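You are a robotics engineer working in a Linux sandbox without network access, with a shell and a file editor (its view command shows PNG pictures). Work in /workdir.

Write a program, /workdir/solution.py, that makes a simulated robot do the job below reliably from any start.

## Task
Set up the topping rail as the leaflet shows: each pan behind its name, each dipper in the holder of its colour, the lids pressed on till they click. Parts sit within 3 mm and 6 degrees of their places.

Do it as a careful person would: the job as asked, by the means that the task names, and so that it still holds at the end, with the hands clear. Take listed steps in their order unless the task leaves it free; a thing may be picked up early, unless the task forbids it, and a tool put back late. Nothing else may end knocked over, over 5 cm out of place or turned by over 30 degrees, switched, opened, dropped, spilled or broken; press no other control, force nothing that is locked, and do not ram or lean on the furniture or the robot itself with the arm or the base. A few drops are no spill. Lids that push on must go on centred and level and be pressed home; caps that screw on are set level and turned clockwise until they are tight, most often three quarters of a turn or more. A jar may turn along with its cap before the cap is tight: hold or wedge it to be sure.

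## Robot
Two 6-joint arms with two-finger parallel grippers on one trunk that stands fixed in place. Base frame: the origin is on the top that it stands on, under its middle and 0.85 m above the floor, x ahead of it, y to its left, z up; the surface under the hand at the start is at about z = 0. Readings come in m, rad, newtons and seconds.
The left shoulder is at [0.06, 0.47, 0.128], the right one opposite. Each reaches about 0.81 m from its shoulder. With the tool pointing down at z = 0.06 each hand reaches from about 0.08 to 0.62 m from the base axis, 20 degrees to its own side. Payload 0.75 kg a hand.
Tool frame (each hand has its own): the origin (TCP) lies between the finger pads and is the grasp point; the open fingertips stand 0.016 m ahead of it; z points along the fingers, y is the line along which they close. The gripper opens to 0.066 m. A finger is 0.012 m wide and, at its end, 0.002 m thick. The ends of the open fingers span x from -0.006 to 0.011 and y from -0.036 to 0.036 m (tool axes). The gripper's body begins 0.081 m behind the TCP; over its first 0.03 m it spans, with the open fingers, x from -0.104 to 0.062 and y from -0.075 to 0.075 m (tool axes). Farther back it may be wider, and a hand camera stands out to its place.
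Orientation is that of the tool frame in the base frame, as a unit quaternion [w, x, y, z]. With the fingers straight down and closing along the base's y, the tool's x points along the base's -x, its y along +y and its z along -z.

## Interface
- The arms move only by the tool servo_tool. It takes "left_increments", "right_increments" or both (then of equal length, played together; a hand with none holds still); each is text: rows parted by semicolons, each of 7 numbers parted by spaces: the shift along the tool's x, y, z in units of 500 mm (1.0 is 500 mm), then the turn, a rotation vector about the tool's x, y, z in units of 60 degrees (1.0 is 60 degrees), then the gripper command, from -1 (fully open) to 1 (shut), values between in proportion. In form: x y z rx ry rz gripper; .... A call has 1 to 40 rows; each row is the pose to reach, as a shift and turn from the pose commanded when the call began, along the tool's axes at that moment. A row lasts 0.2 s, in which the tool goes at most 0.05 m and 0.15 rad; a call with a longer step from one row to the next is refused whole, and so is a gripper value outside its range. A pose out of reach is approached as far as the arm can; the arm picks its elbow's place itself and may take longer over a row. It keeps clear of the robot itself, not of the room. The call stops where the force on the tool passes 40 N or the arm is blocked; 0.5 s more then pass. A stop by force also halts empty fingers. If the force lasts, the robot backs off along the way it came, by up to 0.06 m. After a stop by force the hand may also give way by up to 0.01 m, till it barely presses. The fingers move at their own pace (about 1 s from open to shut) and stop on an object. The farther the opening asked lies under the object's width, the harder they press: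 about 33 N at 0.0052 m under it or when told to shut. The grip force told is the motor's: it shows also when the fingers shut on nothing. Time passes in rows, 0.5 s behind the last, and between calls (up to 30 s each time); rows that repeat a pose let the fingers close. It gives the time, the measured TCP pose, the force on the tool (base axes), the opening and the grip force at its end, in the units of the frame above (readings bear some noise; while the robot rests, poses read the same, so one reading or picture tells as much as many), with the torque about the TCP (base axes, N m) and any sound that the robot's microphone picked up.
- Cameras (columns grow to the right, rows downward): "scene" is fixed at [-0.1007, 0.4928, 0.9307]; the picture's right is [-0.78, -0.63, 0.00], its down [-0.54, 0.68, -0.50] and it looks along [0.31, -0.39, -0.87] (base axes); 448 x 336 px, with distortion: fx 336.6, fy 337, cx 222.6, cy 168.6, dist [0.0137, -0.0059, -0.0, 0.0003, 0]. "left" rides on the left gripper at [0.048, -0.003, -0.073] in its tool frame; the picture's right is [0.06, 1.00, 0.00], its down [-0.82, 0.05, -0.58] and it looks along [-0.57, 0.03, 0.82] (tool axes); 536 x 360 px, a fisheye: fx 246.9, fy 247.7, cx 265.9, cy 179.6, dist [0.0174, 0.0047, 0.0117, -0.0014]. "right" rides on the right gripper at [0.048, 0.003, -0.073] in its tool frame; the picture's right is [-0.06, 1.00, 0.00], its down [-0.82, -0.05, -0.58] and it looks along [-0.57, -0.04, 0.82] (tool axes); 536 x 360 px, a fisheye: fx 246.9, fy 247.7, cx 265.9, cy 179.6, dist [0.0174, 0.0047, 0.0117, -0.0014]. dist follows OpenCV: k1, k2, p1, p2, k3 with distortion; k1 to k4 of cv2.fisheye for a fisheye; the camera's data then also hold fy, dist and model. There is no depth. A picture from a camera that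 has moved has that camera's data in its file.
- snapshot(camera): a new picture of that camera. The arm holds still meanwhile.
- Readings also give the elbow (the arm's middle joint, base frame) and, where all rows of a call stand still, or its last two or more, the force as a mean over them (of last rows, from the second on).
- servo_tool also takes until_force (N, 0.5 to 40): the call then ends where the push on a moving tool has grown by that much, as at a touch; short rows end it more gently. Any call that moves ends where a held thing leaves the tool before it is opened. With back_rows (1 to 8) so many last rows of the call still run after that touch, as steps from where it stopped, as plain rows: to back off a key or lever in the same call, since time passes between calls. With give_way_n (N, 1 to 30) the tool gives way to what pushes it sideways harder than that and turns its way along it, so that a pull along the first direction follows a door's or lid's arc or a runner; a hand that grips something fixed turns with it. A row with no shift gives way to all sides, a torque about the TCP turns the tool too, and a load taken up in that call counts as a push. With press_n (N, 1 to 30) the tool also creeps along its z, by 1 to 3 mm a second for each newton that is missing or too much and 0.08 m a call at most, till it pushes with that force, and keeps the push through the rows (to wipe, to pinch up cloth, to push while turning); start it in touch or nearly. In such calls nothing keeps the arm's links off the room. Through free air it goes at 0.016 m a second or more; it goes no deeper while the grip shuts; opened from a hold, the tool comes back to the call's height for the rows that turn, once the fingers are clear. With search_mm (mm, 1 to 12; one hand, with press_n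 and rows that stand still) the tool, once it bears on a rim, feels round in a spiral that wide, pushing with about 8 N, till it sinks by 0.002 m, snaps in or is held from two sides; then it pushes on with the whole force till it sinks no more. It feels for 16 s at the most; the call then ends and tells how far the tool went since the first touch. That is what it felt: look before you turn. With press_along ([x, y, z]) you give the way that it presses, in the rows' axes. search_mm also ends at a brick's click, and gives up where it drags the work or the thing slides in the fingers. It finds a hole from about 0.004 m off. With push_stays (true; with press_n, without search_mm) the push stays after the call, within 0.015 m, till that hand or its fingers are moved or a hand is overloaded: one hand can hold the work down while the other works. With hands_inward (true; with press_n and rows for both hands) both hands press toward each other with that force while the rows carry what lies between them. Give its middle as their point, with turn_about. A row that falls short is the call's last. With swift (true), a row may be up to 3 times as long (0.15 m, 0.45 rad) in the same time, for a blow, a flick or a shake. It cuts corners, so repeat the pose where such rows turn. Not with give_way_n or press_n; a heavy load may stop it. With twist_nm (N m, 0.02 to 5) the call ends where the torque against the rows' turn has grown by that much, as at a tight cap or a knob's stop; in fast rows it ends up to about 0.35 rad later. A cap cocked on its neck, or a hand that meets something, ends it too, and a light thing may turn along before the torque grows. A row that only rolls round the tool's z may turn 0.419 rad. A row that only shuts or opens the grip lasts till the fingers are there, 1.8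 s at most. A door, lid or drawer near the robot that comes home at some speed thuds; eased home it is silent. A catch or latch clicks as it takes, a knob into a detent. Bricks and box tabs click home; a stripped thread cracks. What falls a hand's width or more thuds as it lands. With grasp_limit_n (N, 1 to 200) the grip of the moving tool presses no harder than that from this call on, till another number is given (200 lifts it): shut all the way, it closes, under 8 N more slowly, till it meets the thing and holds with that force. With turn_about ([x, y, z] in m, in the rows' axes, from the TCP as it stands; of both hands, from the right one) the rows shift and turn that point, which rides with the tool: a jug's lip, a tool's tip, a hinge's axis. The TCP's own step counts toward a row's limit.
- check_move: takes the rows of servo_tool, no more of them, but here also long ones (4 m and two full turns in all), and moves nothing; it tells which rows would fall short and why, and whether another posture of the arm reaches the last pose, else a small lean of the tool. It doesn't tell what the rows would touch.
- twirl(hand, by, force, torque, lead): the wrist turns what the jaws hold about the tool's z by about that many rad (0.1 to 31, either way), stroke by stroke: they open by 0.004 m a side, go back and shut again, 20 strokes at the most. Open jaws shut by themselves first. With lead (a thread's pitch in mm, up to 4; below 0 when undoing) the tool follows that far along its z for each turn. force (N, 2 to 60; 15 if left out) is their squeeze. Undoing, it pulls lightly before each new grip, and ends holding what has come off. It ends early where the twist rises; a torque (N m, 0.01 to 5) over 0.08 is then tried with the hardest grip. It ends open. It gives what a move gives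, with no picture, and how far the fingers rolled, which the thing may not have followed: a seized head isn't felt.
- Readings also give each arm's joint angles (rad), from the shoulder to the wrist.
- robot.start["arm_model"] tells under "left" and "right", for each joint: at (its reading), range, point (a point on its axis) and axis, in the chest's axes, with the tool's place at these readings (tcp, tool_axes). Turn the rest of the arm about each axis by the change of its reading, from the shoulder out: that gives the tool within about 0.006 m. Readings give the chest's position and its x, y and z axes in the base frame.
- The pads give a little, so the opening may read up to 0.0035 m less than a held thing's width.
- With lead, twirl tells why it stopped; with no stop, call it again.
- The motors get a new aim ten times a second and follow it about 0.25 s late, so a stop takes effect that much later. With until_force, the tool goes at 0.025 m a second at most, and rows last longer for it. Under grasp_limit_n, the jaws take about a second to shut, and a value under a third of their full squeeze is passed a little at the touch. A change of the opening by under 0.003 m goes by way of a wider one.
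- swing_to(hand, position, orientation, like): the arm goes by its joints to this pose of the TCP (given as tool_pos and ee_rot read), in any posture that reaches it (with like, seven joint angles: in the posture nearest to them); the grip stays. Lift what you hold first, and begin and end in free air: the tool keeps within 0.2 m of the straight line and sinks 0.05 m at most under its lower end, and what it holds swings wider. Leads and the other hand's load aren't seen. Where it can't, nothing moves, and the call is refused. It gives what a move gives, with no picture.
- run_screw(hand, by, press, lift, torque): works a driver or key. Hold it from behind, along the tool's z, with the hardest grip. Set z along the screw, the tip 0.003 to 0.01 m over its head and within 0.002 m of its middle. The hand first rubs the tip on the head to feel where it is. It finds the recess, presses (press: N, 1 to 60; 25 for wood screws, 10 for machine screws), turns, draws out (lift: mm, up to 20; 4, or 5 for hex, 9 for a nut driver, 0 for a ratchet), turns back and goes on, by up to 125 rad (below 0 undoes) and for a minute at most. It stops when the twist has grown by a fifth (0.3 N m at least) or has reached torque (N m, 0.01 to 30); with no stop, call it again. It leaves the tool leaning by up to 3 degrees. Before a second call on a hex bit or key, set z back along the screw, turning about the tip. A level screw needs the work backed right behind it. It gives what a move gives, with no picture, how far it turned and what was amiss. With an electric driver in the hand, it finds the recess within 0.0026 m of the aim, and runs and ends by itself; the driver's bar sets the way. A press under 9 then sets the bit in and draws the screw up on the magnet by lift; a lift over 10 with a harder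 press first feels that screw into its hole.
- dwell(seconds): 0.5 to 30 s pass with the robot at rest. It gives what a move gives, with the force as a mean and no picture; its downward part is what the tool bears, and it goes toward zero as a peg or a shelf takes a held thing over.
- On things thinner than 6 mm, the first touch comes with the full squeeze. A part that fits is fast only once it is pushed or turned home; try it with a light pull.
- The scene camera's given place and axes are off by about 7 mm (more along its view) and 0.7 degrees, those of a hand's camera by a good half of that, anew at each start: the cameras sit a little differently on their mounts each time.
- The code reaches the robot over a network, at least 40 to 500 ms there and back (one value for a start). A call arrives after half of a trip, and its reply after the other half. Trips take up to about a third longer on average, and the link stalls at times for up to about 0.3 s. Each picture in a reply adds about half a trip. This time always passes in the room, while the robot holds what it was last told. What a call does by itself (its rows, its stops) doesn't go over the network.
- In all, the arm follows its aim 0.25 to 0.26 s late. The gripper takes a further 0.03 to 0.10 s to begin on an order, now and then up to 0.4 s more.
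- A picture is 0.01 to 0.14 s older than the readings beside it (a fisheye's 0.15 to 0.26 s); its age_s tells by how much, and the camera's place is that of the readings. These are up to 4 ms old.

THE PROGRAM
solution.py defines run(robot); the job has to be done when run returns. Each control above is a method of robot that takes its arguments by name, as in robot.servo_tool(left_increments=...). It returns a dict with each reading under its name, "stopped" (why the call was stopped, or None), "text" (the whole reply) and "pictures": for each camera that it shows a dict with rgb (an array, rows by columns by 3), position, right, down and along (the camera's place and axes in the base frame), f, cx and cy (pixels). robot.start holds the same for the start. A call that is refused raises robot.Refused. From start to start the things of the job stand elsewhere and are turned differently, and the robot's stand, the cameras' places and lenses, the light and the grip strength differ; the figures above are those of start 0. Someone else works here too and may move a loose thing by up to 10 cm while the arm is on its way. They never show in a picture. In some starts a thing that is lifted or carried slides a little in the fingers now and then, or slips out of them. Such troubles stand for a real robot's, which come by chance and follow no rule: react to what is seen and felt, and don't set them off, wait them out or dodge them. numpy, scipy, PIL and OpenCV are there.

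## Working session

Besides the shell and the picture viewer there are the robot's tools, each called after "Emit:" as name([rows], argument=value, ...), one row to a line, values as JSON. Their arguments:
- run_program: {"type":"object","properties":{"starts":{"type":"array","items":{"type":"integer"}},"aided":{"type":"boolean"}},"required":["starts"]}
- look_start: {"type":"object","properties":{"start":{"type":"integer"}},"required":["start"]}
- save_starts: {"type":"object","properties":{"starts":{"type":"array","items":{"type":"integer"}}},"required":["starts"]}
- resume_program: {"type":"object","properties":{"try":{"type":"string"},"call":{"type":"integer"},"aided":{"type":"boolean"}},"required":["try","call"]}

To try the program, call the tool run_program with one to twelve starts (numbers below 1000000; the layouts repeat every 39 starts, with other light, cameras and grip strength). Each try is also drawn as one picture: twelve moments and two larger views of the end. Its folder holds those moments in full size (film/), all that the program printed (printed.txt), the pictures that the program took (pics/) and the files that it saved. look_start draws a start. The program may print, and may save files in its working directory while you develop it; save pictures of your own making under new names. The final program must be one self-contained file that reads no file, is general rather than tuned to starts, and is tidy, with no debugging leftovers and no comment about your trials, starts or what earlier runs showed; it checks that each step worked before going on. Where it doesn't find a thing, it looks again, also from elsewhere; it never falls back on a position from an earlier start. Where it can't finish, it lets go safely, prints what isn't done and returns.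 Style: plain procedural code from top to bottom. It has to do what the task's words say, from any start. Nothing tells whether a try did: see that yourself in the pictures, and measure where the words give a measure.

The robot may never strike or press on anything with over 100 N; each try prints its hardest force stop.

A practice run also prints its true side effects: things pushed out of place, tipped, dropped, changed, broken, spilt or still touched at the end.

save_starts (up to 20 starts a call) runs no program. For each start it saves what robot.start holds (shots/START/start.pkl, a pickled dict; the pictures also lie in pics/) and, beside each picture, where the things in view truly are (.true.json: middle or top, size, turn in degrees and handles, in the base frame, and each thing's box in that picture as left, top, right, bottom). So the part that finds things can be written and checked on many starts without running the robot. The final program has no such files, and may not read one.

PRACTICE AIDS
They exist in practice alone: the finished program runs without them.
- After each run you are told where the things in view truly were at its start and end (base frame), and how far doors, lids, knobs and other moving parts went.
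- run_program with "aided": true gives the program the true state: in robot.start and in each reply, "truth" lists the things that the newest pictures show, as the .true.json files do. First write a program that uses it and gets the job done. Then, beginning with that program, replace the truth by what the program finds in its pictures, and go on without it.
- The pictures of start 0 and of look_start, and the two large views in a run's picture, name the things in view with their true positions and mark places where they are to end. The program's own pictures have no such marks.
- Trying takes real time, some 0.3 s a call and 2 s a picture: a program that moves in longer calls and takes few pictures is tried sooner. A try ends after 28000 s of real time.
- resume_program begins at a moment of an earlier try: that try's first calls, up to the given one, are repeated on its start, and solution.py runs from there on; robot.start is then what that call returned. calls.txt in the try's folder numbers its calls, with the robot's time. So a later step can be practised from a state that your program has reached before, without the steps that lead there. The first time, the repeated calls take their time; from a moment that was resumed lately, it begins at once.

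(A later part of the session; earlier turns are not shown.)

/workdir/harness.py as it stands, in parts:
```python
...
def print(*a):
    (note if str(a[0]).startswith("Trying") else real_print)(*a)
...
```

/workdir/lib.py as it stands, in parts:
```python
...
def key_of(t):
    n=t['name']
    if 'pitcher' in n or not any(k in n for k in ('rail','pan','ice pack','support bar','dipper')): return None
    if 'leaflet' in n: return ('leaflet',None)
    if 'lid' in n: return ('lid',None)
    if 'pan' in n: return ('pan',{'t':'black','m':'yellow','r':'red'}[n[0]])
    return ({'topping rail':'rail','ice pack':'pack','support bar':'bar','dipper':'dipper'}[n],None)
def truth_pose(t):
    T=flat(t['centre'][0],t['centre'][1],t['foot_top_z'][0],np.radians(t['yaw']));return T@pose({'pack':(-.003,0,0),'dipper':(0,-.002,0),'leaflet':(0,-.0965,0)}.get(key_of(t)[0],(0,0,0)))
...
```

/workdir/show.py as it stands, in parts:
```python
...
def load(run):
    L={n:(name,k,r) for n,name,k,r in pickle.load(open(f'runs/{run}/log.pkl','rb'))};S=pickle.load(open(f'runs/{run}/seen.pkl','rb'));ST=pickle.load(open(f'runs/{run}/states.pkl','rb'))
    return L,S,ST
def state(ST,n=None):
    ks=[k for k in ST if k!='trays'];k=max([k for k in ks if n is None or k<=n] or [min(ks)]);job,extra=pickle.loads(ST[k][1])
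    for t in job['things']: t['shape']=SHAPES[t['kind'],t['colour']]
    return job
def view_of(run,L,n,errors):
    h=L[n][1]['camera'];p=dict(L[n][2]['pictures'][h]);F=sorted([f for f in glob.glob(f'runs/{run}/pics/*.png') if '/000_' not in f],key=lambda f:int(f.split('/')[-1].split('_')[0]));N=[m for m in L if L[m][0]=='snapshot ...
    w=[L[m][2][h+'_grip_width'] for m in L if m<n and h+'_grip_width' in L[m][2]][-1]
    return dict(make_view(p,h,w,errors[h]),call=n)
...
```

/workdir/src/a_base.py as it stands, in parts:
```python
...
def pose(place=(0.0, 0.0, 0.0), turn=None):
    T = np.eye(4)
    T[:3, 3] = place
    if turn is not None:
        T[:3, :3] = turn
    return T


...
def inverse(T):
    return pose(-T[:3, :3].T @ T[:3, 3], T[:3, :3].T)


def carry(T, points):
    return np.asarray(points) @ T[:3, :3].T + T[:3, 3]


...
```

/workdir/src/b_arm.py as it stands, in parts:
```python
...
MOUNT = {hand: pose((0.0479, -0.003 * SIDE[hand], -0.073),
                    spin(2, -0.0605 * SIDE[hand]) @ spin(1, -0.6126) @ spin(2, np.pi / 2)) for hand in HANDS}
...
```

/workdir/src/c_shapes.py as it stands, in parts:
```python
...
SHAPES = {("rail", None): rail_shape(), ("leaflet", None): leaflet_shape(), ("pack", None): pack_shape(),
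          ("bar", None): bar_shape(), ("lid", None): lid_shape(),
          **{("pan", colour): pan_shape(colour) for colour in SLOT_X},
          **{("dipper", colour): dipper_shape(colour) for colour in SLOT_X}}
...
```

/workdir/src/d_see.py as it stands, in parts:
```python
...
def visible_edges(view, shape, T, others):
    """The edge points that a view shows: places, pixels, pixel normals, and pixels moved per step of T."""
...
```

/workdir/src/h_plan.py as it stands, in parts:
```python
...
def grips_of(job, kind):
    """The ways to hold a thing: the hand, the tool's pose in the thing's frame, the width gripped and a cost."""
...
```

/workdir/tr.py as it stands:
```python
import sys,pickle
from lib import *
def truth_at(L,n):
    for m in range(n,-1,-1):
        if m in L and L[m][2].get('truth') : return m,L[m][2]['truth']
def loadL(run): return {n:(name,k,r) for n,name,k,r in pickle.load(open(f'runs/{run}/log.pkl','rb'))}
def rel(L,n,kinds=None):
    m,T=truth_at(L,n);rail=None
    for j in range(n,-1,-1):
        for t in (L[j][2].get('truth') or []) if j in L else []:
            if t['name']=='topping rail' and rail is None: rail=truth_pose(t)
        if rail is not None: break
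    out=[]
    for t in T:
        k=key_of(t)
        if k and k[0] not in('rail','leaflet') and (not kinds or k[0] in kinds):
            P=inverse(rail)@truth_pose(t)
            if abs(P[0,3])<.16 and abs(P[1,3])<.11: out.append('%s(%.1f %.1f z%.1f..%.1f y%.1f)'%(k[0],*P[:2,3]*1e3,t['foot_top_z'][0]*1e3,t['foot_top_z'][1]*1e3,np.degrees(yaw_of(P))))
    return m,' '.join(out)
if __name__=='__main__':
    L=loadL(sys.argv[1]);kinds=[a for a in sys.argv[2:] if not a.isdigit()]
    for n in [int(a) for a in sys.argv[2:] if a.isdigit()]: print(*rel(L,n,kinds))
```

```bash
cd /workdir; for s in 39 42 50 53 58 67; do echo == $s; grep -E "^(RESULT|TROUBLE|MISPL|SLID|RETRY|STOP|  high|drag|FORGET)" runs/019_start$s/notes.txt | grep -vE "RESULT (lid|dipper|bar)" | cut -c1-170; done
```

```text
== 39
RESULT pack 115 4 0.81 [ 1.5  1.5 -0.1 -0.3  0.1  9.6] 0.80 [  1.5   0.9  -0.1 -60.4   8.6   8.4]
SLID pack 130 0.84 [  -9.3   -3.2    8.1   35.8 -243.9  -57.4]
SLID pack 132 0.85 [  -5.1    0.4    3.2   -4.8 -139.6    5.7]
RESULT pack 147 4 0.88 [ 1.5  1.5 -0.1 -0.   0.2  5.6] 0.88 [ 1.8  1.6 -0.8 -1.5 -1.3  6.9]
RESULT pack 147 4 0.91 [ 0.2  2.8 -0.1 -0.1 -0.  -2.3] 0.92 [ 1.   3.2 -1.5 14.4 26.1  0.6]
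MISPLACED pack
drag [-2.8  0.2  0. ] [-0.5  2.3 -4.2  4.3 -1.3  4.6] [2.3, -3.0, 10.5]
drag [-2.8  2.3  0. ] [-4.   1.6 -4.5 12.1  5.7 -5.2] [11.3, -12.2, 0.7]
drag [-2.6  2.3  0. ] [-3.6  2.5 -4.2 13.7  6.7 -4.8] [11.2, -11.4, 2.9]
drag [-2.1  1.8  0. ] [-3.1  2.9 -4.5 12.6  5.2 -4.4] [10.5, -12.9, 1.9]
drag [-2.  -0.9  0. ] [-2.6  2.7 -4.4 12.7  5.  -2.8] [10.2, -11.8, 2.5]
drag [-1.8 -0.9  0. ] [-4.3  1.7 -4.4 12.7  4.8 -6.9] [10.7, -10.2, 1.2]
drag [-1.6 -0.9  0. ] [-4.6  0.5 -4.6 13.   4.9 -8. ] [10.1, -8.8, 0.4]
drag [-1.5 -0.7  0. ] [-5.3 -0.2 -4.4 13.1  4.9 -9.4] [12.2, -10.2, 1.6]
drag [-1.2 -0.7  0. ] [-6.1 -1.  -4.5 13.   5.  -9.6] [12.1, -10.0, 0.8]
drag [-1.1 -0.7  0. ] [ -6.   -0.8  -4.5  12.    6.2 -10.6] [9.4, -7.4, 0.8]
drag [-0.9 -2.1  0. ] [-4.3  0.5 -4.3 12.2  3.9 -5.5] [10.4, -11.5, 2.6]
RESULT pack 182 4 0.86 [ 1.4  1.9 -0.1 -0.   0.  13.1] 0.88 [  2.9   1.5  -2.8  -3.1 -30.8  14.3]
MISPLACED pack
RESULT pack 182 4 0.92 [-0.5  0.8 -0.2 -0.   0.2  1.6] 0.91 [ -0.5   0.5  -0.6 -19.6   4.4   1.7]
drag [-1.9  1.4  0. ] [-0.5 -2.1 -4.5 -4.8 -0.9  4.3] [2.4, 4.8, 8.6]
drag [-2.   1.2  0. ] [-4.2  0.5 -4.4 -8.6  3.   4.5] [4.2, 2.3, 8.8]
drag [-2.  1.  0.] [-6.2  1.5 -4.4 -8.4  3.2  5.7] [6.6, 8.7, 7.9]
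drag [-1.9  0.9  0. ] [-8.   2.2 -4.4 -5.9  5.9  9.5] [4.3, 3.8, 1.6]
drag [-1.9  0.9  0. ] [-8.8  2.6 -4.3 -7.5  7.2 11.1] [13.0, 13.7, 1.7]
drag [-1.7  0.6  0. ] [-0.3 -3.  -4.6 -9.   5.  -4.2] [4.7, 8.8, -0.8]
drag [-1.7  0.8  0. ] [-1.5 -1.9 -4.5 -7.7  3.6  0.9] [5.2, 8.2, -1.5]
drag [-1.8  0.8  0. ] [-0.9 -2.1 -4.3 -7.7  3.5 -1.5] [8.7, 14.0, -0.9]
drag [-1.7  0.7  0. ] [-2.2 -1.1 -4.5 -7.6  3.3  1.6] [9.6, 13.6, 0.2]
drag [-1.5  0.6  0. ] [-0.7 -2.2 -4.4 -7.4  2.9 -1.2] [9.2, 13.8, -0.2]
drag [-1.2  0.3  0. ] [-1.5 -2.1 -4.4 -7.4  2.8 -1.1] [8.2, 11.4, -1.6]
drag [-1.1 -0.   0. ] [-2.6 -1.5 -4.3 -7.5  2.8  1.4] [11.3, 17.0, -0.1]
RESULT pack 222 4 0.86 [ 0.4  1.2 -0.1 -0.1 -0.   9.8] 0.86 [ 0.4  1.1 -0.1 -8.9 -2.2  9. ]
RESULT pack 222 4 0.86 [-0.6  1.  -0.1 -0.1 -0.1 -0.6] 0.86 [-0.7  0.9 -0.6 -9.8 -3.9 -0.1]
FORGET bar None [ 295.1 -215.7    4.9]
TROUBLE 266 the bar isn't where it was
RESULT pan 353 4 0.82 [-0.3  0.3 -0.3 -0.6  0.1 -6.7] 0.82 [-0.4  0.2 -0.4 -4.5  0.6 -6.6]
  high 3.0088545372612128
RESULT pan 387 4 0.83 [-0.2  0.3 -0.1 -0.5 -0.1 -8.3] 0.83 [-0.2  0.1 -0.2 -7.4  0.8 -6.6]
RESULT pan 387 4 0.81 [ 1.3  0.2  0.1 -0.1  0.2  4. ] 0.81 [  1.2  -0.1   0.4 -14.2   3.5   3.3]
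RESULT pan 426 4 0.88 [  0.5   0.2  -0.   -0.7   0.5 -13.8] 0.89 [ -0.4  -0.1  -0.6 -19.2   5.9  -4.8]
RESULT pan 426 4 0.83 [ 1.7  0.3 -0.1 -0.1 -0.6  2.2] 0.83 [ 1.9  0.2 -0.2 -2.5 -8.   1.3]
RESULT pan 426 4 0.83 [ 1.2  1.1 -0.  -0.   0.3  0.6] 0.81 [ 0.3  1.   0.5 -3.  33.1  1.3]
TROUBLE 632 the dipper isn't in the hand as it should be
  high 3.6826722110185997
== 42
RESULT pack 119 4 0.89 [-1.7 -0.6 -0.  -0.1 -0.1 19.8] 0.90 [ -1.6  -0.8  -0.3 -14.   -8.4  21.4]
SLID pack 138 0.80 [  -3.2    0.1    5.4   -2.4 -149.3    1.4]
TROUBLE 138 the pack can't be set in with this grip
SLID pack 172 0.80 [ 0.7 -0.2  1.3  4.  37.4  3.9]
RESULT pack 192 4 0.86 [-2.2 -0.2 -0.2 -0.  -0.5 14.9] 0.87 [-2.4 -0.2 -0.9  0.6 -9.  14.6]
MISPLACED pack
RESULT pack 192 4 0.91 [ 0.1 -0.9 -0.1  0.1 -0.1 22. ] 0.91 [ 0.1 -0.8 -0.2  8.9 -1.4 22.1]
drag [-0.2  2.2  0. ] [-1.8  0.6 -3.6  7.4  8.   1.6] [-2.4, -2.1, 16.9]
drag [-0.4  1.9  0. ] [-2.8  4.4 -3.6 17.6  9.   1.7] [-6.9, -14.5, 13.7]
drag [-0.7  1.5  0. ] [-3.4  5.6 -3.6 19.2  7.7  3.1] [-6.7, -15.1, 13.9]
drag [-0.9  2.7  0. ] [-4.5  6.5 -3.6 21.2  9.2  4.5] [-6.7, -15.7, 14.5]
drag [-1.1  2.4  0. ] [-5.5  8.5 -3.6 25.4 10.2  7. ] [-7.0, -17.4, 14.4]
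drag [-1.8  0.1  0. ] [-7.5  8.8 -3.5 25.2 10.6  8.2] [-7.3, -18.2, 17.3]
RESULT pack 221 4 0.89 [ 2.6 -2.3 -0.1 -0.  -0.2 13.2] 0.89 [ 2.7 -2.3 -0.5 -2.5 -8.7 12.5]
MISPLACED pack
RESULT pack 221 4 0.76 [ 0.1 -1.2 -0.   0.  -0.1 33.2] 0.76 [ 0.1 -1.1 -0.1  0.1 -2.4 33.9]
drag [-2.3 -2.6  0. ] [-1.   0.2 -4.1 -1.1  5.1  3.2] [1.1, 1.4, 16.4]
drag [-2.1 -2.7  0. ] [ -2.9  -2.4  -4.6 -10.5  12.4   5. ] [7.8, 10.3, 3.3]
drag [-1.8 -2.2  0. ] [ -3.4  -3.   -4.5 -16.2  15.4  -1.5] [7.4, 11.3, 4.4]
drag [-1.4 -1.2  0. ] [ -3.4  -3.   -4.6 -17.3  14.5  -1.3] [6.9, 10.3, 3.6]
drag [-1.3 -0.9  0. ] [ -3.4  -2.9  -4.5 -15.8  15.8  -1.4] [6.7, 10.5, 3.7]
drag [-1.1 -0.7  0. ] [ -3.3  -2.7  -4.4 -17.   14.7  -1.7] [8.0, 10.9, 3.8]
drag [-0.9 -0.5  0. ] [ -4.2  -3.3  -4.4 -17.2  15.2  -2. ] [7.6, 9.4, 6.0]
drag [-0.8 -0.6  0. ] [ -4.5  -3.   -4.5 -18.6  18.8  -2.1] [7.8, 9.7, 2.0]
drag [-0.7 -0.4  0. ] [ -4.8  -3.1  -4.5 -18.6  18.2  -2.1] [8.3, 9.7, 2.3]
RESULT pack 254 4 0.91 [ 1.3 -0.8 -0.1 -0.2 -0.1 11.5] 0.92 [  1.4  -1.2  -0.4 -28.7 -15.2  13.4]
RESULT pack 254 4 0.79 [ 0.5 -1.  -0.1 -0.2  0.1 13.9] 0.79 [  0.8  -1.5  -0.8 -46.6  -2.7  13.1]
SLID bar 315 0.73 [  -3.1   -0.2   -0.6    0.5 -101.3    1.4]
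  high 13.965764450832669
RETRY bar 315
  high 2.8020095183096947
RESULT pan 368 4 0.75 [ 1.1  0.4 -0.3 -0.2 -0.2 -2.8] 0.75 [ 1.1  0.3 -0.5 -2.5 -1.8 -3.2]
RESULT pan 423 4 0.79 [-1.  -0.6 -0.3 -0.8 -0.9 -5.8] 0.80 [ -0.8  -0.9  -0.4 -12.2  -8.8  -6. ]
RESULT pan 423 4 0.79 [-0.6  0.2  0.   0.3 -1.1 14.3] 0.82 [-1.5  1.   1.3  2.2 -5.3 13.5]
RESULT pan 480 4 0.73 [-1.2 -0.5  0.1  0.8 -0.1 -7.5] 0.76 [ -0.3   0.6   2.   30.8 -43.2  -6.7]
RESULT pan 480 4 0.72 [-0.6 -0.8 -0.1  0.3 -0.2 -4.8] 0.72 [-0.5 -0.8 -0.1 -5.3 -1.2 -4.5]
RESULT pan 480 4 0.77 [ 0.9  0.4  0.   0.6 -0.1 -1.5] 0.77 [ 0.9  0.8  0.3 16.9 -1.5  2.1]
SLID lid 564 0.80 [-0.  -0.1  4.5  4.5 -3.4  0.7]
SLID dipper 598 0.74 [ -0.9  -1.3   4.6  11.6  -7.4 -14.8]
== 50
RESULT pack 117 4 0.90 [ 0.5  0.4 -0.2  0.1 -0.1 -4.6] 0.91 [ 0.4  0.8 -0.8 23.1 -2.9 -5.3]
RESULT pack 148 4 0.87 [ 1.   0.7 -0.1  0.1 -0.1 -3.4] 0.88 [  1.2   0.9  -0.4  16.8 -13.2  -1.2]
RESULT pack 148 4 0.88 [-0.6 -0.5 -0.1  0.   0.3 -3.2] 0.88 [ -0.8  -0.7  -0.8 -10.7  25.6  -7.5]
SLID pan 241 0.74 [  0.3   0.3  -0.3  -6.7 -20.1  -3.4]
RESULT pan 256 4 0.80 [-0.2 -1.  -0.2  0.2  0.1 -0.3] 0.80 [-0.2 -1.1 -0.4 -1.2  0.5 -0.6]
RESULT pan 287 4 0.69 [-0.5 -1.6 -0.2 -0.4 -0.3  5.7] 0.68 [  1.5   1.1   2.5 100.8 -92.6 -19.8]
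RESULT pan 287 4 0.78 [ 0.5 -0.5 -0.3  1.4  1.4  6.6] 0.79 [ 0.1 -0.1 -0.3 21.6 13.5  6.1]
RESULT pan 344 4 0.77 [-0.   1.3 -0.4  0.4 -0.6 -0.1] 0.78 [ 0.2  1.3 -0.8  2.2 -6.5 -0.8]
RESULT pan 344 4 0.72 [ 0.1 -1.8  0.3  0.8 -0.1  2.8] 0.74 [-0.2 -1.2  1.7 30.9 -1.8  6.5]
RESULT pan 344 4 0.73 [-0.1 -1.7  0.2  1.5 -0.  -0.4] 0.77 [-1.2 -1.   1.4 29.6 48.  15. ]
  high 4.848824281929471
  high 2.2415261281327132
== 53
RESULT pack 126 4 0.91 [ 0.6  0.7 -0.1 -0.1 -0.1  7. ] 0.91 [  0.6   0.6  -0.3  -4.9 -11.6   6.7]
RESULT pack 158 3 0.82 [ 0.7  0.3 -0.  -0.  -0.  -0.3] 0.82 [ 1.   0.3 -0.3 -9.  -3.9  0. ]
RESULT pack 158 3 0.90 [ 0.3  0.6 -0.2  0.1  0.2  3.1] 0.91 [ 0.4  1.1 -0.8 32.6  5.2  3.9]
  high 3.495299137890852
RESULT pan 265 4 0.76 [-0.7  0.9 -0.6  0.5  0.4  7. ] 0.76 [-1.2  1.1 -0.9  7.1 20.7 10.6]
  high 2.512337746737842
RESULT pan 332 4 0.77 [-0.6  0.8 -0.2 -0.5 -0.1 11.3] 0.75 [  2.5  -0.5   3.9 -38.5 -97.4  17.9]
RESULT pan 332 4 0.80 [ 0.1 -0.2 -0.1  0.4  1.8  5.6] 0.77 [ 0.3 -0.1  0.1  5.  -6.2  4.5]
RESULT pan 391 4 0.77 [ 0.8  1.1 -0.   0.3  0.4  8.7] 0.78 [   0.4    1.3    1.1    5.8 -103.5   17.5]
RESULT pan 391 4 0.73 [ 0.2  0.  -0.1  0.7  1.   2.2] 0.74 [-0.1  0.4 -0.3 10.8  7.4  3.7]
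RESULT pan 391 4 0.73 [ 1.1 -0.4 -0.5 -0.3  0.2  1. ] 0.73 [ 1.  -0.5 -0.9  2.4  4.7  0.3]
== 58
RESULT pack 116 4 0.69 [-0.  -0.6 -0.4  0.2  0.2 -4.1] 0.74 [-0.   0.4 -1.5 88.  14.  -1.8]
SLID pack 136 0.78 [ 1.4  0.8 -1.8 -9.3 33.5 17.1]
RESULT pack 156 4 0.83 [ 0.2 -0.9 -0.1 -0.1 -0.3 -6.1] 0.88 [  1.3  -1.1  -3.3  -8.7 -72.2   1.1]
RESULT pack 156 4 0.81 [ -0.8  -0.5  -0.2  -0.1  -0.5 -11.7] 0.83 [ -0.8  -0.8  -0.5 -19.4 -25.  -12.5]
  high 3.8023080467938786
RESULT pan 271 4 0.81 [ 0.7  1.  -0.2  1.4  0.1  2. ] 0.82 [ 0.6  1.4 -0.2 14.1  3.8  1.8]
RESULT pan 309 4 0.76 [-0.9  0.6 -0.2  0.1  0.   9.6] 0.76 [-1.   0.7 -0.5  1.7  0.9  9.6]
RESULT pan 309 4 0.74 [ 0.7  1.   0.2 -0.2  0.7 -2.6] 0.78 [ -0.4   0.6   1.4 -13.2  27.7   0.4]
RESULT pan 350 4 0.71 [-1.7  0.9 -0.1 -1.2 -0.8 -1.9] 0.75 [   1.5   -1.3   -0.1 -106.6 -133.7   -3. ]
RESULT pan 350 4 0.72 [-1.1  1.1 -0.1 -0.5  0.8  2.1] 0.73 [ -1.9   0.6   0.9 -17.6  28.6   6. ]
RESULT pan 350 4 0.68 [ 0.1  1.1  0.2 -0.1 -0.7  5.7] 0.74 [  2.    0.4  -1.  -20.7  38.4  -6.7]
== 67
RESULT pack 142 4 0.76 [-0.9  0.4 -0.2 -0.1  0.1 -7.1] 0.77 [ -0.8   0.1  -0.6 -23.5  -0.8  -8.1]
FORGET pack None [ 35.4 197.2   0.6]
TROUBLE 150 the pack isn't where it was
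TROUBLE 200 the fingers didn't get to the pack
RESULT pack 243 4 0.72 [-1.2  1.  -0.1  0.1  0.2 -6.9] 0.74 [-1.6  0.6 -1.  -0.3  8.8 -4.4]
RESULT pack 243 4 0.77 [  0.7   0.6  -0.2   0.2  -0.5 -16.6] 0.78 [  0.9   0.7  -0.6  20.8 -17.6 -11.7]
  high 5.998066050852804
  high 4.713044495966684
RESULT pan 348 4 0.74 [-0.6  0.8 -0.4 -0.8 -1.1  7.6] 0.75 [ -0.1   0.6  -0.4  -4.7 -19.    7.8]
  high 3.2399396138732204
RESULT pan 385 4 0.74 [-0.9  0.5 -0.3  0.2 -3.1  7.2] 0.75 [  1.6   0.7   1.5  -0.8 -79.4   6.1]
RESULT pan 385 4 0.73 [ 0.   0.  -0.1 -0.7 -0.   3.2] 0.74 [  0.   -0.4  -0.1 -17.9  -0.    1.9]
  high 4.632507010644361
RESULT pan 418 4 0.72 [-0.9  0.6 -0.1 -0.4 -1.6 -3.2] 0.74 [ -1.7   0.4  -0.8  -6.9 -40.7   1.1]
RESULT pan 418 4 0.74 [ 0.1 -0.2 -0.1 -0.1 -0.4  1.3] 0.74 [  0.7  -0.5   0.4 -12.2 -16.5   2.4]
RESULT pan 418 4 0.72 [ 1.6  0.6 -0.3 -0.   0.6 -1.9] 0.73 [ 1.4  1.  -0.3 23.9  5.1  2.1]
```

```bash
cd /workdir; export OMP_NUM_THREADS=1 OPENBLAS_NUM_THREADS=1; grep -n -A22 "MOVE lid" runs/019_start50/notes.txt | sed -n 1,10p | cut -c1-200; awk '/MOVE lid/{f=1} /MOVE dipper/{f=0} f' runs/019_start50/notes.txt | grep -E "^(MOVE|line up|press|heard|RESULT)" | cut -c1-160
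```

```text
311:MOVE lid right call 345 [ 432.9 -337.3    6.6] to [-90.   27.3  82. ] tool [ 0.   2.5 28. ] [ 0.  0. -1.] bank 0
312-locate lid 348 0.87 [-0.1  0.3 -1.2  3.2 -4.2  4.3] [ 432.7 -337.     5.4]
313-  settle 349 [ -0.2  -2.   -1.5 -13.8   2.1  -6.2] [  1.7   3.6   0.2 -14.2   2.7  14.9]
314-  settle 350 [ 0.2 -0.6  0.4 -1.4 -1.9  6. ] [-0.8 -1.4  0.5 -2.1 -0.4 -5.7]
315-locate lid 351 0.84 [-0.4  0.4 -1.2  2.8 -0.3  4.7] [ 432.5 -336.9    5.3]
316-  down [ 0.  -0.9  0.9 -0.6  0.4  2. ]
317-locate lid 353 0.81 [ 0.  -0.4  0.1  5.5 -0.1  1.9] [ 432.5 -337.4    5.4]
318-shut 0.0129 33.0
319-hold lid 356 0.76 [ 0.1 -0.  -0.3  1.  -4.7  1.1]
320-  went 357 [ 1.8 -2.1 -1.1 -0.9 10.3 -3.4]
MOVE lid right call 345 [ 432.9 -337.3    6.6] to [-90.   27.3  82. ] tool [ 0.   2.5 28. ] [ 0.  0. -1.] bank 0
line up 0 [  1.7  -1.8 -38.   -1.6  16.7  -4.1]
line up 1 [ 0.2 -0.3 -0.6  1.5  3.4  1.7]
press [ 0.3  0.  -1.6  4.   4.4 -4.2] [0.8, 1.4, 4.5] 
heard 364 snap
press [ 0.3 -0.3 -0.7  1.9  6.2 -8.1] [2.7, 1.7, 13.0] snap
RESULT lid 377 4 0.82 [-0.4  1.6 -0.  -0.7  0.1  5.7] 0.82 [-0.4  1.5 -0.1 -7.2  0.3  5.2]
MOVE lid right call 378 [ 274.8 -344.4    6.5] to [ 0.  27.3 82. ] tool [ 5.8  0.  28.4] [-0.2  0.  -1. ] bank 0
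line up 0 [  0.9  -0.8 -42.  -11.9   9.5  -4.3]
line up 1 [-1.7  0.5 -0.6  1.5 -2.6  3.7]
line up 2 [-0.1 -0.1 -1.3  2.5  1.5 -1.1]
press [ 0.6 -0.  -1.2 -2.3  1.1  0.7] [1.3, 1.2, 2.7] 
heard 405 snap
press [ 0.3 -0.  -0.2 -7.9 -2.3  1.8] [3.9, 5.7, 8.8] snap
RESULT lid 418 4 0.80 [-0.7  1.3 -0.1 -0.2  2.7 11.1] 0.82 [-0.8  1.4 -0.   0.2 15.7 11. ]
RESULT lid 418 4 0.83 [-0.5 -0.6 -0.3 -0.9 -1.7 -0.8] 0.83 [-0.5 -0.6 -0.4 -6.5 -7.8 -1.3]
MOVE lid right call 419 [ 433.5 -215.2    6.2] to [90.  27.3 82. ] tool [-11.4   0.   27. ] [ 0.6 -0.  -0.8] bank 0
line up 0 [  1.3  -0.2 -40.5   3.    9.2  -7.9]
line up 1 [-0.2  0.1  0.8  0.9 -2.2  5.5]
press [ 0.4 -0.3 -1.1  2.2 -1.7 -2.2] [1.8, 1.4, 4.2] 
heard 441 snap
press [ 0.1 -0.9 -0.2 -2.7  3.2 -4.9] [2.1, -0.2, 7.9] snap
RESULT lid 455 4 0.80 [-1.1  1.3  0.   0.4 -0.2 11.1] 0.79 [  1.6   2.8   3.5  18.8 -17.6  10.3]
RESULT lid 455 4 0.86 [-0.6 -0.5 -0.3 -0.  -0.9 -0.5] 0.87 [-0.6 -0.6 -0.7 -4.2 -8.2  0.7]
RESULT lid 455 4 0.87 [ 0.6 -1.  -0.3 -1.6 -1.6  6.9] 0.87 [  0.7  -1.1  -0.7 -16.8  -8.6   5.5]
```

```bash
cd /workdir; export OMP_NUM_THREADS=1 OPENBLAS_NUM_THREADS=1; cat > lidshift.py <<'E'
from tr import *
import re
for run in sys.argv[1:]:
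    L=loadL(run)
    for l in open(f'runs/{run}/notes.txt'):
        if l.startswith('heard') and 'snap' in l:
            n=int(l.split()[1])
            snaps=[m for m in sorted(L) if L[m][0]=='snapshot']
            b=max(m for m in snaps if m<n);a=[m for m in snaps if m>n][:2]
            def P(m):
                T=L[m][2]['truth'];rail=[truth_pose(t) for t in T if t['name']=='topping rail'][0]
                return [(key_of(t)[0],(inverse(rail)@truth_pose(t))[:3,3]*1e3) for t in T if key_of(t) and key_of(t)[0] in('pan','lid')]
            lid=[p for k,p in P(b) if k=='lid' and p[2]>86][0]
            x=round(lid[0]/90)*90
            f=lambda m:[p[:2]-[x,27.3] for k,p in P(m) if k=='pan' and abs(p[0]-x)<9][0]
            print(run,n,x,'lid before',lid[:2]-[x,27.3],'pan before',f(b),'held',f(a[0]),'after',f(a[1]))
E
python3 lidshift.py 019_start{39,42,50,53,58,67}
```

```text
019_start39 450 90 lid before [ 2.  -0.3] pan before [2.  0.7] held [ 2.  -0.3] after [ 2.  -0.3]
019_start39 487 0 lid before [3.  0.7] pan before [ 2.  -0.3] held [ 2.  -0.3] after [ 2.  -0.3]
019_start39 544 -90 lid before [1.  0.7] pan before [0.  0.7] held [1.  0.7] after [1.  0.7]
019_start42 501 -90 lid before [-2.  -0.3] pan before [-1.  -0.3] held [-1.  -0.3] after [-1.  -0.3]
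019_start42 536 90 lid before [1.  1.7] pan before [1.  0.7] held [1.  0.7] after [1.  0.7]
019_start42 570 0 lid before [-1.  -0.3] pan before [-1.  -0.3] held [-1.  -0.3] after [-1.  -0.3]
019_start50 364 -90 lid before [0.49 2.06] pan before [-0.5   2.22] held [-0.5   2.22] after [-0.5   2.22]
019_start50 405 0 lid before [ 0.12 -0.99] pan before [-0.71  0.15] held [-0.71  0.15] after [-0.71  0.15]
019_start50 441 90 lid before [-0.78 -0.93] pan before [0.52 0.89] held [-0.62  0.05] after [ 0.37 -0.1 ]
019_start53 413 90 lid before [ 1.72 -0.46] pan before [ 0.77 -1.51] held [ 0.77 -1.51] after [ 0.72 -0.52]
019_start53 450 0 lid before [-0.47  0.71] pan before [-0.41 -0.28] held [ 0.58 -0.23] after [ 0.58 -0.23]
019_start53 495 -90 lid before [-0.61  1.  ] pan before [-0.66  2.  ] held [1.34 2.1 ] after [0.34 2.05]
019_start58 377 90 lid before [0.07 0.86] pan before [1.07 0.9 ] held [2.04 1.93] after [1.04 1.89]
019_start58 409 0 lid before [-1.01  1.68] pan before [-0.98  0.68] held [-0.98  0.68] after [-0.98  0.68]
019_start58 453 -90 lid before [-2.03  0.51] pan before [-1.03  0.54] held [-1.03  0.54] after [-1.03  0.54]
019_start67 443 -90 lid before [-0.8  -0.03] pan before [-1.16  0.9 ] held [-1.16  0.9 ] after [-1.16  0.9 ]
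019_start67 476 0 lid before [0.02 0.56] pan before [0.02 0.56] held [0.02 0.56] after [0.02 0.56]
019_start67 514 90 lid before [0.84 1.14] pan before [1.42 2.44] held [0.84 1.14] after [0.84 1.14]
```

```bash
cd /workdir; grep -B14 -A12 "TROUBLE 632" runs/019_start39/notes.txt | cut -c1-170; echo; grep -B10 -A8 "TROUBLE 200" runs/019_start67/notes.txt | cut -c1-170; cat show.py; for s in 39 42 50 53 58 67; do grep "RESULT lid" runs/019_start$s/notes.txt | tail -3 | cut -c1-60;  grep "RESULT dipper" runs/019_start$s/notes.txt | tail -3 | cut -c1-66; done
```

```text
rail 614 0.70 [ 0.1  0.1 -0.3 -0.2  2.7  2. ]
rail 617 0.75 [ 0.2  0.3 -1.2  0.7  1.1  3.4]
rail 619 0.81 [ 0.3  0.1  0.2 -0.2  0.   0.6]
RESULT dipper 619 4 0.73 [-1.2  0.6  0.   1.3 -0.2 27. ] 0.76 [-2.   2.2  0.2 17.8  8.6 34.2]
RESULT dipper 619 4 0.78 [ -0.4   1.4   0.1   2.    0.4 -71.2] 0.81 [ -2.2   3.7   2.9  28.9  13.6 -35.2]
plan dipper [0.7]
MOVE dipper right call 620 [ 303.6 -157.4    5.9] to [-90.  -60.2  22. ] tool [  4.2  17.4 109.2] [-0.5  0.  -0.9] bank 0
locate dipper 625 0.71 [  0.6   0.1   0.    1.3  -0.2 -14.2] [ 304.2 -157.3    5.9]
  settle 626 [ 0.1 -0.6 -2.5 -6.2  0.5 -2.3] [ 1.   3.1  3.1 -5.4 -4.   4. ]
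locate dipper 627 0.72 [  0.6   0.6   0.    1.6  -0.4 -17. ] [ 304.2 -156.8    5.9]
  down [-0.4  0.7 -2.7 -3.4  2.6  3.8]
locate dipper 629 0.69 [ 0.  -1.  -0.1 -2.9  2.1 26.6] [ 304.2 -157.8    5.9]
shut 0.01 23.9
hold dipper 632 0.00 [-0. -0.  0. -0. -0.  0.]
TROUBLE 632 the dipper isn't in the hand as it should be
Trying again, as the dipper isn't in the hand as it should be.
  went 635 [-1.3  1.8 -1.5 -7.4 -0.6  0.4]
hold dipper 636 0.00 [-0.  0.  0. -0.  0.  0.]
  settle 637 [ 0.3  0.  -1.7 -4.3 -0.3  0.4] [ 1.3  3.6  0.1 -3.9 -2.1  1.5]
plan dipper [1.3]
MOVE dipper right call 641 [ 304.2 -157.8    5.9] to [-90.  -60.2  22. ] tool [ -0.2  17.4 111.7] [-0.5  0.  -0.9] bank 0
locate dipper 645 0.73 [-0.5  0.6  0.   1.1  1.4 33.7] [ 303.7 -157.3    5.9]
  settle 646 [ 0.6 -0.4 -2.3 -2.7  6.  -2.4] [-2.6  5.9  0.   1.8  0.7 -0.5]
locate dipper 647 0.76 [  0.6   1.2   0.2   2.6  -6.7 -28.2] [ 304.8 -156.6    6.1]
  settle 648 [ 0.6 -0.4 -2.3 -6.1 -2.6 -4.4] [ 2.1  2.8  2.7 -7.8 -7.3  7. ]
locate dipper 649 0.75 [-0.2  1.4 -0.1  3.3  2.  13.7] [ 304.  -156.5    5.8]
  settle 650 [-0.3 -0.7 -2.1 -2.6 -2.3 -1.6] [ 1.  -0.3  6.7 -2.3 -7.5 -0.1]

plan pack [1.9]
MOVE pack right call 189 [110. 150.   0.] to [62.6 27.3  6. ] tool [39.7  0.  26.3] [-0.1  0.  -1. ] bank 0
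locate pack 193 0.88 [-0.9 -3.5  0.1 -0.8 -1.3 -3.7] [109.1 146.5   0.1]
  settle 194 [-1.5 -0.7  5.7 16.8  7.2 -6.4] [ -0.7 -26.4  32.6   9.5 -22.1   3.1]
  settle 195 [-0.2 -1.8  0.9  1.3 -0.5 -2.5] [  0.  -12.9  21.6  -0.4 -10.2   1.7]
  settle 196 [-0.2 -1.4 -0.4 -4.9  0.7 -2.4] [ 0.  -2.7  6.2 -0.3  1.2  2.5]
  settle 197 [ 0.2 -0.2 -0.8 -2.1  1.2  2. ] [-0.8  2.  -1.1  1.2  1.6 -2.8]
locate pack 198 0.88 [-0.7 -3.5  0.1  0.  -0.7 -4.2] [109.3 146.5   0.1]
  down [ -1.5  -1.2  -6.8 -11.9   2.9   3.8]
locate pack 200 0.87 [-0.3  0.1 -0.1  0.5  0.6 -0.1] [109.  146.6   0. ]
TROUBLE 200 the fingers didn't get to the pack
Trying again, as the fingers didn't get to the pack.
plan pack [2.]
MOVE pack left call 205 [109.  146.6   0. ] to [62.6 27.3  6. ] tool [-45.6   0.   25.4] [ 0.5 -0.  -0.8] bank 0
locate pack 209 0.85 [  1.4   1.9  -0.3 -11.4  -4.8  -1.4] [110.4 148.4  -0.3]
  settle 210 [-1.2  0.6  0.1  8.5 13.3 -8.7] [ -9.6  -5.6  -2.6  48.2  -8.8 -57.3]
  settle 211 [-1.9  2.  -1.3 14.7  4.9 -7.4] [  2.1  -0.7  -0.9  36.2   3.1 -39. ]
  settle 212 [-1.   1.3 -1.  17.5  8.8 -7.1] [ -6.7  -0.3  -5.2  53.7  -0.3 -61.9]
  settle 213 [-1.6  1.5 -1.3 13.6  0.9 -4.6] [  5.1   2.1  -2.1  25.4   7.3 -25.6]
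from lib import *
def load(run):
    L={n:(name,k,r) for n,name,k,r in pickle.load(open(f'runs/{run}/log.pkl','rb'))};S=pickle.load(open(f'runs/{run}/seen.pkl','rb'));ST=pickle.load(open(f'runs/{run}/states.pkl','rb'))
    return L,S,ST
def state(ST,n=None):
    ks=[k for k in ST if k!='trays'];k=max([k for k in ks if n is None or k<=n] or [min(ks)]);job,extra=pickle.loads(ST[k][1])
    for t in job['things']: t['shape']=SHAPES[t['kind'],t['colour']]
    return job
def view_of(run,L,n,errors):
    h=L[n][1]['camera'];p=dict(L[n][2]['pictures'][h]);F=sorted([f for f in glob.glob(f'runs/{run}/pics/*.png') if '/000_' not in f],key=lambda f:int(f.split('/')[-1].split('_')[0]));N=[m for m in L if L[m][0]=='snapshot'];p['rgb']=cv2.imread(F[N.index(n)-len(N)])[...,::-1].copy()
    w=[L[m][2][h+'_grip_width'] for m in L if m<n and h+'_grip_width' in L[m][2]][-1]
    return dict(make_view(p,h,w,errors[h]),call=n)
def crop(im,v,items,scale,size):
    c=to_pixels(v,v['camera'],carry(items[-1][1],items[-1][0]['hull']).mean(0))*scale
    x=int(np.clip(c[0]-size[0]/2,0,im.shape[1]-size[0]));y=int(np.clip(c[1]-size[1]/2,0,im.shape[0]-size[1]));return im[y:y+size[1],x:x+size[0]]
if __name__=='__main__':
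    run=sys.argv[1];L,S,ST=load(run);job=state(ST);ims=[];sc=float(sys.argv[2])
    for n in map(int,sys.argv[3:]):
        v=view_of(run,L,abs(n),job['errors']);items=sorted([(SHAPES[k],T) for c,_,k,T in S if c==n],key=lambda i:i[0] is not RAIL)
        im=draw(v,items,sc)
        if sc>1.6: im=crop(im,v,items,sc,(600,450)) if items else im[:450,int(268*sc)-300:int(268*sc)+300]
        im=im.copy();cv2.putText(im,str(n),(3,14),0,.5,(0,255,255),1);ims.append(im)
    cv2.imwrite('v/a.png',mont(ims,min(len(ims),3 if sc>1.6 or sc<=1.1 else 2)))
RESULT lid 555 4 0.75 [ 2.1  0.4 -0.   0.1  1.4 12. ] 0.77 [
RESULT lid 555 4 0.79 [ 1.3  0.1  0.4  1.7 -2.2 -6.8] 0.82 [
RESULT lid 555 4 0.83 [  0.2   0.3  -0.1  -0.2   2.1 -17.4] 
RESULT dipper 678 4 0.78 [-0.3  0.5  0.1 -0.5  1.1 -9.3] 0.79 [-0.
RESULT dipper 678 4 0.78 [ -2.1   0.4   0.1   1.5   0.3 -42.1] 0.7
RESULT dipper 678 4 0.74 [ 0.3  1.4  0.  -0.1 -0.1 -0. ] 0.75 [  0
RESULT lid 582 4 0.80 [-1.3 -1.   0.2  0.4  2.7 -9.6] 0.81 [
RESULT lid 582 4 0.84 [ -0.8  -1.3  -0.1  -1.   -1.7 -10.3] 
RESULT lid 582 4 0.80 [ 1.2 -0.3  0.1 -0.2 -3.3 -3.1] 0.81 [
RESULT dipper 680 4 0.82 [-0.  -0.1 -0.1 -0.3 -0.1 25.3] 0.82 [-0.
RESULT dipper 680 4 0.80 [ 0.1 -0.2 -0.   0.7 -0.2 27.5] 0.81 [ 0.
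RESULT dipper 680 4 0.78 [ 0.2  0.3 -0.1 -0.3  0.2 32.4] 0.78 [ 0.
RESULT lid 455 4 0.80 [-1.1  1.3  0.   0.4 -0.2 11.1] 0.79 [
RESULT lid 455 4 0.86 [-0.6 -0.5 -0.3 -0.  -0.9 -0.5] 0.87 [
RESULT lid 455 4 0.87 [ 0.6 -1.  -0.3 -1.6 -1.6  6.9] 0.87 [
RESULT dipper 586 4 0.79 [ 1.4 -0.9 -0.   0.6  0.1 13.2] 0.81 [ 1.
RESULT dipper 586 4 0.84 [ 0.7  0.3 -0.2 -0.3 -0.2 38.1] 0.84 [ 0.
RESULT dipper 586 4 0.80 [ 0.3  0.7 -0.2  1.  -0.7 43.8] 0.81 [ 0.
RESULT lid 508 4 0.84 [ 1.2 -0.6 -0.3  0.5  1.3 -2. ] 0.85 [
RESULT lid 508 4 0.79 [ 2.  -0.3  0.  -0.  -1.2  9.7] 0.79 [
RESULT lid 508 4 0.86 [ 0.5  1.3 -0.2  1.8  3.7 16.4] 0.86 [
RESULT dipper 614 4 0.78 [ -0.4  -0.5  -0.1  -0.8   1.2 -37.1] 0.7
RESULT dipper 614 4 0.84 [ -1.    0.5   0.   -0.   -0.5 -53. ] 0.8
RESULT dipper 614 4 0.86 [ 0.5 -0.3  0.   1.7 -0.1 -6.5] 0.86 [  0
RESULT lid 465 4 0.85 [-1.9  0.2  0.1 -0.2  2.8  6. ] 0.85 [
RESULT lid 465 4 0.82 [-1.1  0.9  0.1 -0.2  3.   5.7] 0.83 [
RESULT lid 465 4 0.81 [ 1.2  1.4 -0.   0.6  0.6  1.3] 0.81 [
RESULT dipper 568 4 0.79 [-0.1  0.5  0.1  3.1 -0.1 -6. ] 0.81 [-0.
RESULT dipper 568 4 0.79 [-1.5 -1.6 -0.   1.5  0.5  9.1] 0.80 [-0.
RESULT dipper 568 4 0.83 [ 0.2  1.9 -0.   2.  -0.1  9.7] 0.84 [  0
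RESULT lid 525 4 0.79 [-0.8  0.4  0.1  0.3  0.3 10.2] 0.80 [
RESULT lid 525 4 0.80 [0.2 0.1 0.4 0.8 0.7 3.4] 0.84 [-0.   
RESULT lid 525 4 0.84 [ 1.8 -0.3  0.1  0.8 -2.7 -2.2] 0.84 [
RESULT dipper 624 4 0.83 [ 1.  -0.  -0.1  0.4  0.1 42.5] 0.84 [ 0.
RESULT dipper 624 4 0.81 [ 1.9 -0.1  0.  -0.  -0.  26.4] 0.80 [ 2.
RESULT dipper 624 4 0.82 [-0.7 -0.4  0.1  1.6  0.1 25.9] 0.83 [-0.
```

```bash
cd /workdir; export OMP_NUM_THREADS=1 OPENBLAS_NUM_THREADS=1; cat ed.py; cat > t.py <<'E'
from show import *
L,S,ST=load('019_start39');job=state(ST);v=view_of('019_start39',L,632,job['errors'])
for kind,colour in (('dipper','red'),('pack',None),('bar',None),('lid',None),('pan','red')):
  out={}
  for g in grips_of(job,kind):
    if g['hand']!='right': continue
    w=dict(v,camera=g['tool']@MOUNT['right'])
    n=len(visible_edges(w,SHAPES[kind,colour],pose(),[])[0])
    X=carry(inverse(w['camera']),[0,0,0])
    out.setdefault((g['name'][2],round(g['name'][3],1)),[]).append('%d:%d(%.0f)'%(round(np.degrees(g['name'][4])),n,np.degrees(np.arctan2(X[1],X[2]))))
  for k,o in out.items(): print(kind,k,' '.join(o))
E
python3 t.py
```

```text
def sub(f,a,b):
    s=open('/workdir/src/'+f).read();assert s.count(a)==1,(f,s.count(a),a);open('/workdir/src/'+f,'w').write(s.replace(a,b))
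def fn(f,name,new):
    """replace a top-level function (new may be '' or hold several)"""
    import re
    s=open('/workdir/src/'+f).read();m=re.search(r'^def %s\(.*?(?=^\S|\Z)'%name,s,re.S|re.M);assert m,(f,name)
    tail='\n\n\n' if m.end()<len(s) or s.endswith('\n\n') else '\n'
    open('/workdir/src/'+f,'w').write(s[:m.start()]+(new.strip('\n')+tail if new.strip() else '')+s[m.end():])
dipper ((0, 0.0174, 0.104), 1.6) 0:64(-26) 15:70(-35) -15:30(-18) -30:17(-10) 30:54(-43) 45:47(-52) -45:16(-2) -60:29(7) 60:36(-61)
dipper ((0, 0.0174, 0.104), -1.6) 0:58(-16) 15:67(-24) -15:23(-8) -30:8(0) 30:73(-33) 45:64(-42) -45:14(8) -60:35(17) 60:47(-50)
dipper ((0, 0.0174, 0.104), 0.0) 0:52(-21) 15:67(-29) -15:26(-13) -30:13(-5) 30:64(-37) 45:55(-46) -45:15(4) -60:29(12) 60:42(-55)
dipper ((0, 0.0174, 0.104), 3.1) 0:53(-21) 15:67(-30) -15:26(-13) -30:11(-5) 30:63(-38) 45:54(-47) -45:11(3) -60:26(11) 60:38(-56)
pack ((-0.035, 0, 0.01), 0.0) 0:32(4) 8:31(2) -8:30(6) 16:29(-0) -16:26(7) -24:28(9) 24:29(-3) -32:27(10) 32:27(-5)
pack ((-0.035, 0, 0.01), 3.1) 0:30(-29) 8:31(-29) -8:30(-28) 16:31(-30) -16:34(-27) -24:35(-26) 24:33(-29) -32:38(-24) 32:33(-29)
pack ((0.035, 0, 0.01), 0.0) 0:30(-29) 8:31(-29) -8:30(-28) 16:31(-30) -16:34(-27) -24:35(-26) 24:33(-29) -32:38(-24) 32:33(-29)
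pack ((0.035, 0, 0.01), 3.1) 0:32(4) 8:31(2) -8:30(6) 16:29(-0) -16:26(7) -24:28(9) 24:29(-3) -32:27(10) 32:27(-5)
bar ((0, -0.04, 0.004), 1.6) 0:97(7) 12:95(4) -12:90(10) -24:81(12) 24:87(0) 36:51(-3) -36:74(14)
bar ((0, -0.04, 0.004), -1.6) 0:48(-32) 12:42(-32) -12:52(-31) -24:56(-29) 24:42(-30) 36:41(-28) -36:62(-27)
bar ((0, -0.024, 0.004), 1.6) 0:89(2) 12:95(-1) -12:81(3) -24:88(4) 24:89(-3) 36:69(-6) -36:91(5)
bar ((0, -0.024, 0.004), -1.6) 0:55(-22) 12:44(-22) -12:56(-22) -24:61(-21) 24:44(-21) 36:45(-20) -36:68(-19)
bar ((0, -0.012, 0.004), 1.6) 0:89(-3) 12:84(-5) -12:79(-3) -24:91(-2) 24:89(-7) 36:70(-9) -36:89(-1)
bar ((0, -0.012, 0.004), -1.6) 0:53(-15) 12:51(-15) -12:62(-15) -24:67(-15) 24:49(-16) 36:50(-15) -36:77(-14)
bar ((0, 0, 0.004), 1.6) 0:62(-9) 12:63(-10) -12:74(-9) -24:90(-8) 24:78(-11) 36:78(-12) -36:87(-7)
bar ((0, 0, 0.004), -1.6) 0:62(-9) 12:63(-10) -12:74(-9) -24:90(-8) 24:78(-11) 36:78(-12) -36:87(-7)
bar ((0, 0.012, 0.004), 1.6) 0:53(-15) 12:51(-15) -12:62(-15) -24:67(-15) 24:49(-16) 36:50(-15) -36:77(-14)
bar ((0, 0.012, 0.004), -1.6) 0:89(-3) 12:84(-5) -12:79(-3) -24:91(-2) 24:89(-7) 36:70(-9) -36:89(-1)
bar ((0, 0.024, 0.004), 1.6) 0:55(-22) 12:44(-22) -12:56(-22) -24:61(-21) 24:44(-21) 36:45(-20) -36:68(-19)
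bar ((0, 0.024, 0.004), -1.6) 0:89(2) 12:95(-1) -12:81(3) -24:88(4) 24:89(-3) 36:69(-6) -36:91(5)
bar ((0, 0.04, 0.004), 1.6) 0:48(-32) 12:42(-32) -12:52(-31) -24:56(-29) 24:42(-30) 36:41(-28) -36:62(-27)
bar ((0, 0.04, 0.004), -1.6) 0:97(7) 12:95(4) -12:90(10) -24:81(12) 24:87(0) 36:51(-3) -36:74(14)
lid ((0, 0, 0.012), 1.6) 0:125(-11) 12:117(-12) -12:115(-10) -24:111(-8) 24:119(-14) 36:123(-15) -36:111(-7)
lid ((0, 0, 0.012), -1.6) 0:125(-11) 12:117(-12) -12:115(-10) -24:111(-8) 24:119(-14) 36:123(-15) -36:111(-7)
lid ((0, 0, 0.012), 0.0) 0:129(-11) 12:128(-12) -12:130(-10) -24:115(-8) 24:131(-14) 36:136(-15) -36:120(-7)
lid ((0, 0, 0.012), 3.1) 0:129(-11) 12:128(-12) -12:130(-10) -24:115(-8) 24:131(-14) 36:136(-15) -36:120(-7)
pan ((0, 0, 0.0525), 1.6) 0:81(-16) 10:82(-19) -10:89(-12) -20:88(-8) 20:92(-23) -30:86(-4) 30:103(-27)
pan ((0, 0, 0.0525), -1.6) 0:81(-16) 10:82(-19) -10:89(-12) -20:88(-8) 20:92(-23) -30:86(-4) 30:103(-27)
```

```bash
cd /workdir; export OMP_NUM_THREADS=1 OPENBLAS_NUM_THREADS=1; cat plantest.py; cat movetest.py
```

```text
from lib import *
import json,lib
lib.VERB=False
WAYS=[]
lib.note=lambda *a:WAYS.append('%.2f'%a[3]) if a[0]=='way' else None
lib.forget=lambda *a:None
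lib.in_reach=lambda *a:True
lib.park=lambda job,h:job['goal'].__setitem__(h,PARKED[h])
def layout(n):
    things=[];trays=np.zeros((len(MAP_X)+2*MARGIN,len(MAP_Y)+2*MARGIN),bool)
    X,Y=np.meshgrid(MAP_X,MAP_Y,indexing='ij')
    for f in glob.glob(f'shots/{n}/pics/*.true.json'):
        for t in json.load(open(f))['things']:
            k=key_of(t)
            if 'topping tray' in t['name']:
                P=carry(inverse(flat(*t['centre'],np.radians(t['yaw']))),np.stack([X,Y,0*X],-1))
                trays[MARGIN:-MARGIN,MARGIN:-MARGIN]|=(abs(P[...,0])<.135)&(abs(P[...,1])<.155)
            if k is None: continue
            T=truth_pose(t)
            if k[0]=='dipper': k=('dipper',list(SLOT_X)[(n+sum(o['kind']=='dipper' for o in things))%3])
            if all(np.linalg.norm(T[:2,3]-o['pose'][:2,3])>.005 for o in things): things.append(new_thing(*k,T))
    job={'errors':{h:np.zeros(17) for h in HANDS},'things':things,'held':{h:None for h in HANDS},'trays':trays,'failures':{},'lost':[],'goal':dict(PARKED)}
    job['rail']=[t for t in things if t['kind']=='rail'][0]
    if not any(t['kind']=='leaflet' for t in things):
        x=max([.53]+[carry(t['pose'],t['shape']['hull'])[:,0].max()+.03 for t in things if -.15<t['pose'][1,3]<.28])
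        things.append(new_thing('leaflet',None,flat(x,.07,0,-np.pi/2)))
    return job
def play_through(job):
    out=[]
    for kind in PLACES:
        todo=[t for t in job['things'] if t['kind']==kind];places=[{'colour':c,'pose':T} for c,T in PLACES[kind]]
        s=kind+':'
        for _ in range(7):
            if not todo: break
            try: t,g,bank,place,T=plan_move(job,todo,places)
            except Trouble as e: s+=' FAIL';break
            h=g['hand'];boxes=obstacles(job,h,t)
            if place: T=job['rail']['pose']@T;b=waiting_pose(job,kind,release_pose(kind,T,g['tool'],g["loose"],boxes))
            else: b=raised(T@g['tool'],LOOK_HEIGHT)
            job['goal'][h]=b;t['pose']=T
            w3=find_way(job,h,b,PARKED[h],obstacles(job,h),g["loose"])
            s+=' %s%d'%(h[0],round(np.degrees(np.arccos(-g['tool'][2,2]))))+('b%d'%round(np.degrees(bank)) if bank else '')+(' NOWAY' if w3 is None else '')
            if place: todo=[o for o in todo if o is not t];places=[p for p in places if p is not place]
            else: s+='>(%d,%d)'%(T[0,3]*100,T[1,3]*100)
        out.append(s+(' LOOP' if todo and 'FAIL' not in s else ''))
    return ' | '.join(out)
if __name__=='__main__':
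  for n in eval(sys.argv[1]):
    job=layout(n);t0=time.time();print(n,play_through(job),'%.0fs'%(time.time()-t0),len(job['failures']),WAYS[:4],flush=True);WAYS.clear()
from plantest import *
rnd=np.random.default_rng(int(sys.argv[1]));t0=time.time();N=0
while time.time()-t0<float(sys.argv[2]):
    n=int(rnd.integers(39)) if N else 0;job=layout(n);kind=['pack','bar','lid','pan','dipper'][rnd.integers(5)] if N else 'pack'
    for k in PLACES:
        if k==kind: break
        for c,T in PLACES[k]:
            t=next(t for t in job['things'] if t['kind']==k and t['colour']==c and not t['place']);t['pose']=job['rail']['pose']@T;t['place']=1
    todo=[t for t in job['things'] if t['kind']==kind];t=todo[rnd.integers(len(todo))]
    boxes=stacked(BODY+[(o['pose'],*p) for o in job['things'] if o is not t for p in o['shape']['solid']])
    for _ in range(200 if N else 0):
        a=rnd.uniform(0,7);T=nudged(t['pose'],np.r_[rnd.uniform(.04,.1)*np.array([np.cos(a),np.sin(a)]),0,0,0,rnd.uniform(-.35,.35)])
        if .012<distances(carry(T,t['shape']['hull']),boxes).min()<.035 and T[0,3]>.05: t['pose']=T;break
    if not N: t=max(todo,key=lambda t:t['pose'][0,3])
    places=[{'colour':c,'pose':T} for c,T in PLACES[kind] if c==t['colour']];N+=1
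    try:
        _,g,bank,place,T=plan_move(job,[t],places)
        if not N-1: print('layout0',np.degrees(bank))
    except Trouble: print('FAIL',n,kind,t['pose'][:2,3],round(np.degrees(yaw_of(t['pose']))),sorted([(round(1e3*distances(carry(t['pose'],t['shape']['hull']),stacked([(o['pose'],*p) for p in o['shape']['solid']])).min()),o['kind']) for o in job['things'] if o is not t])[:3],flush=True)
print(N)
```

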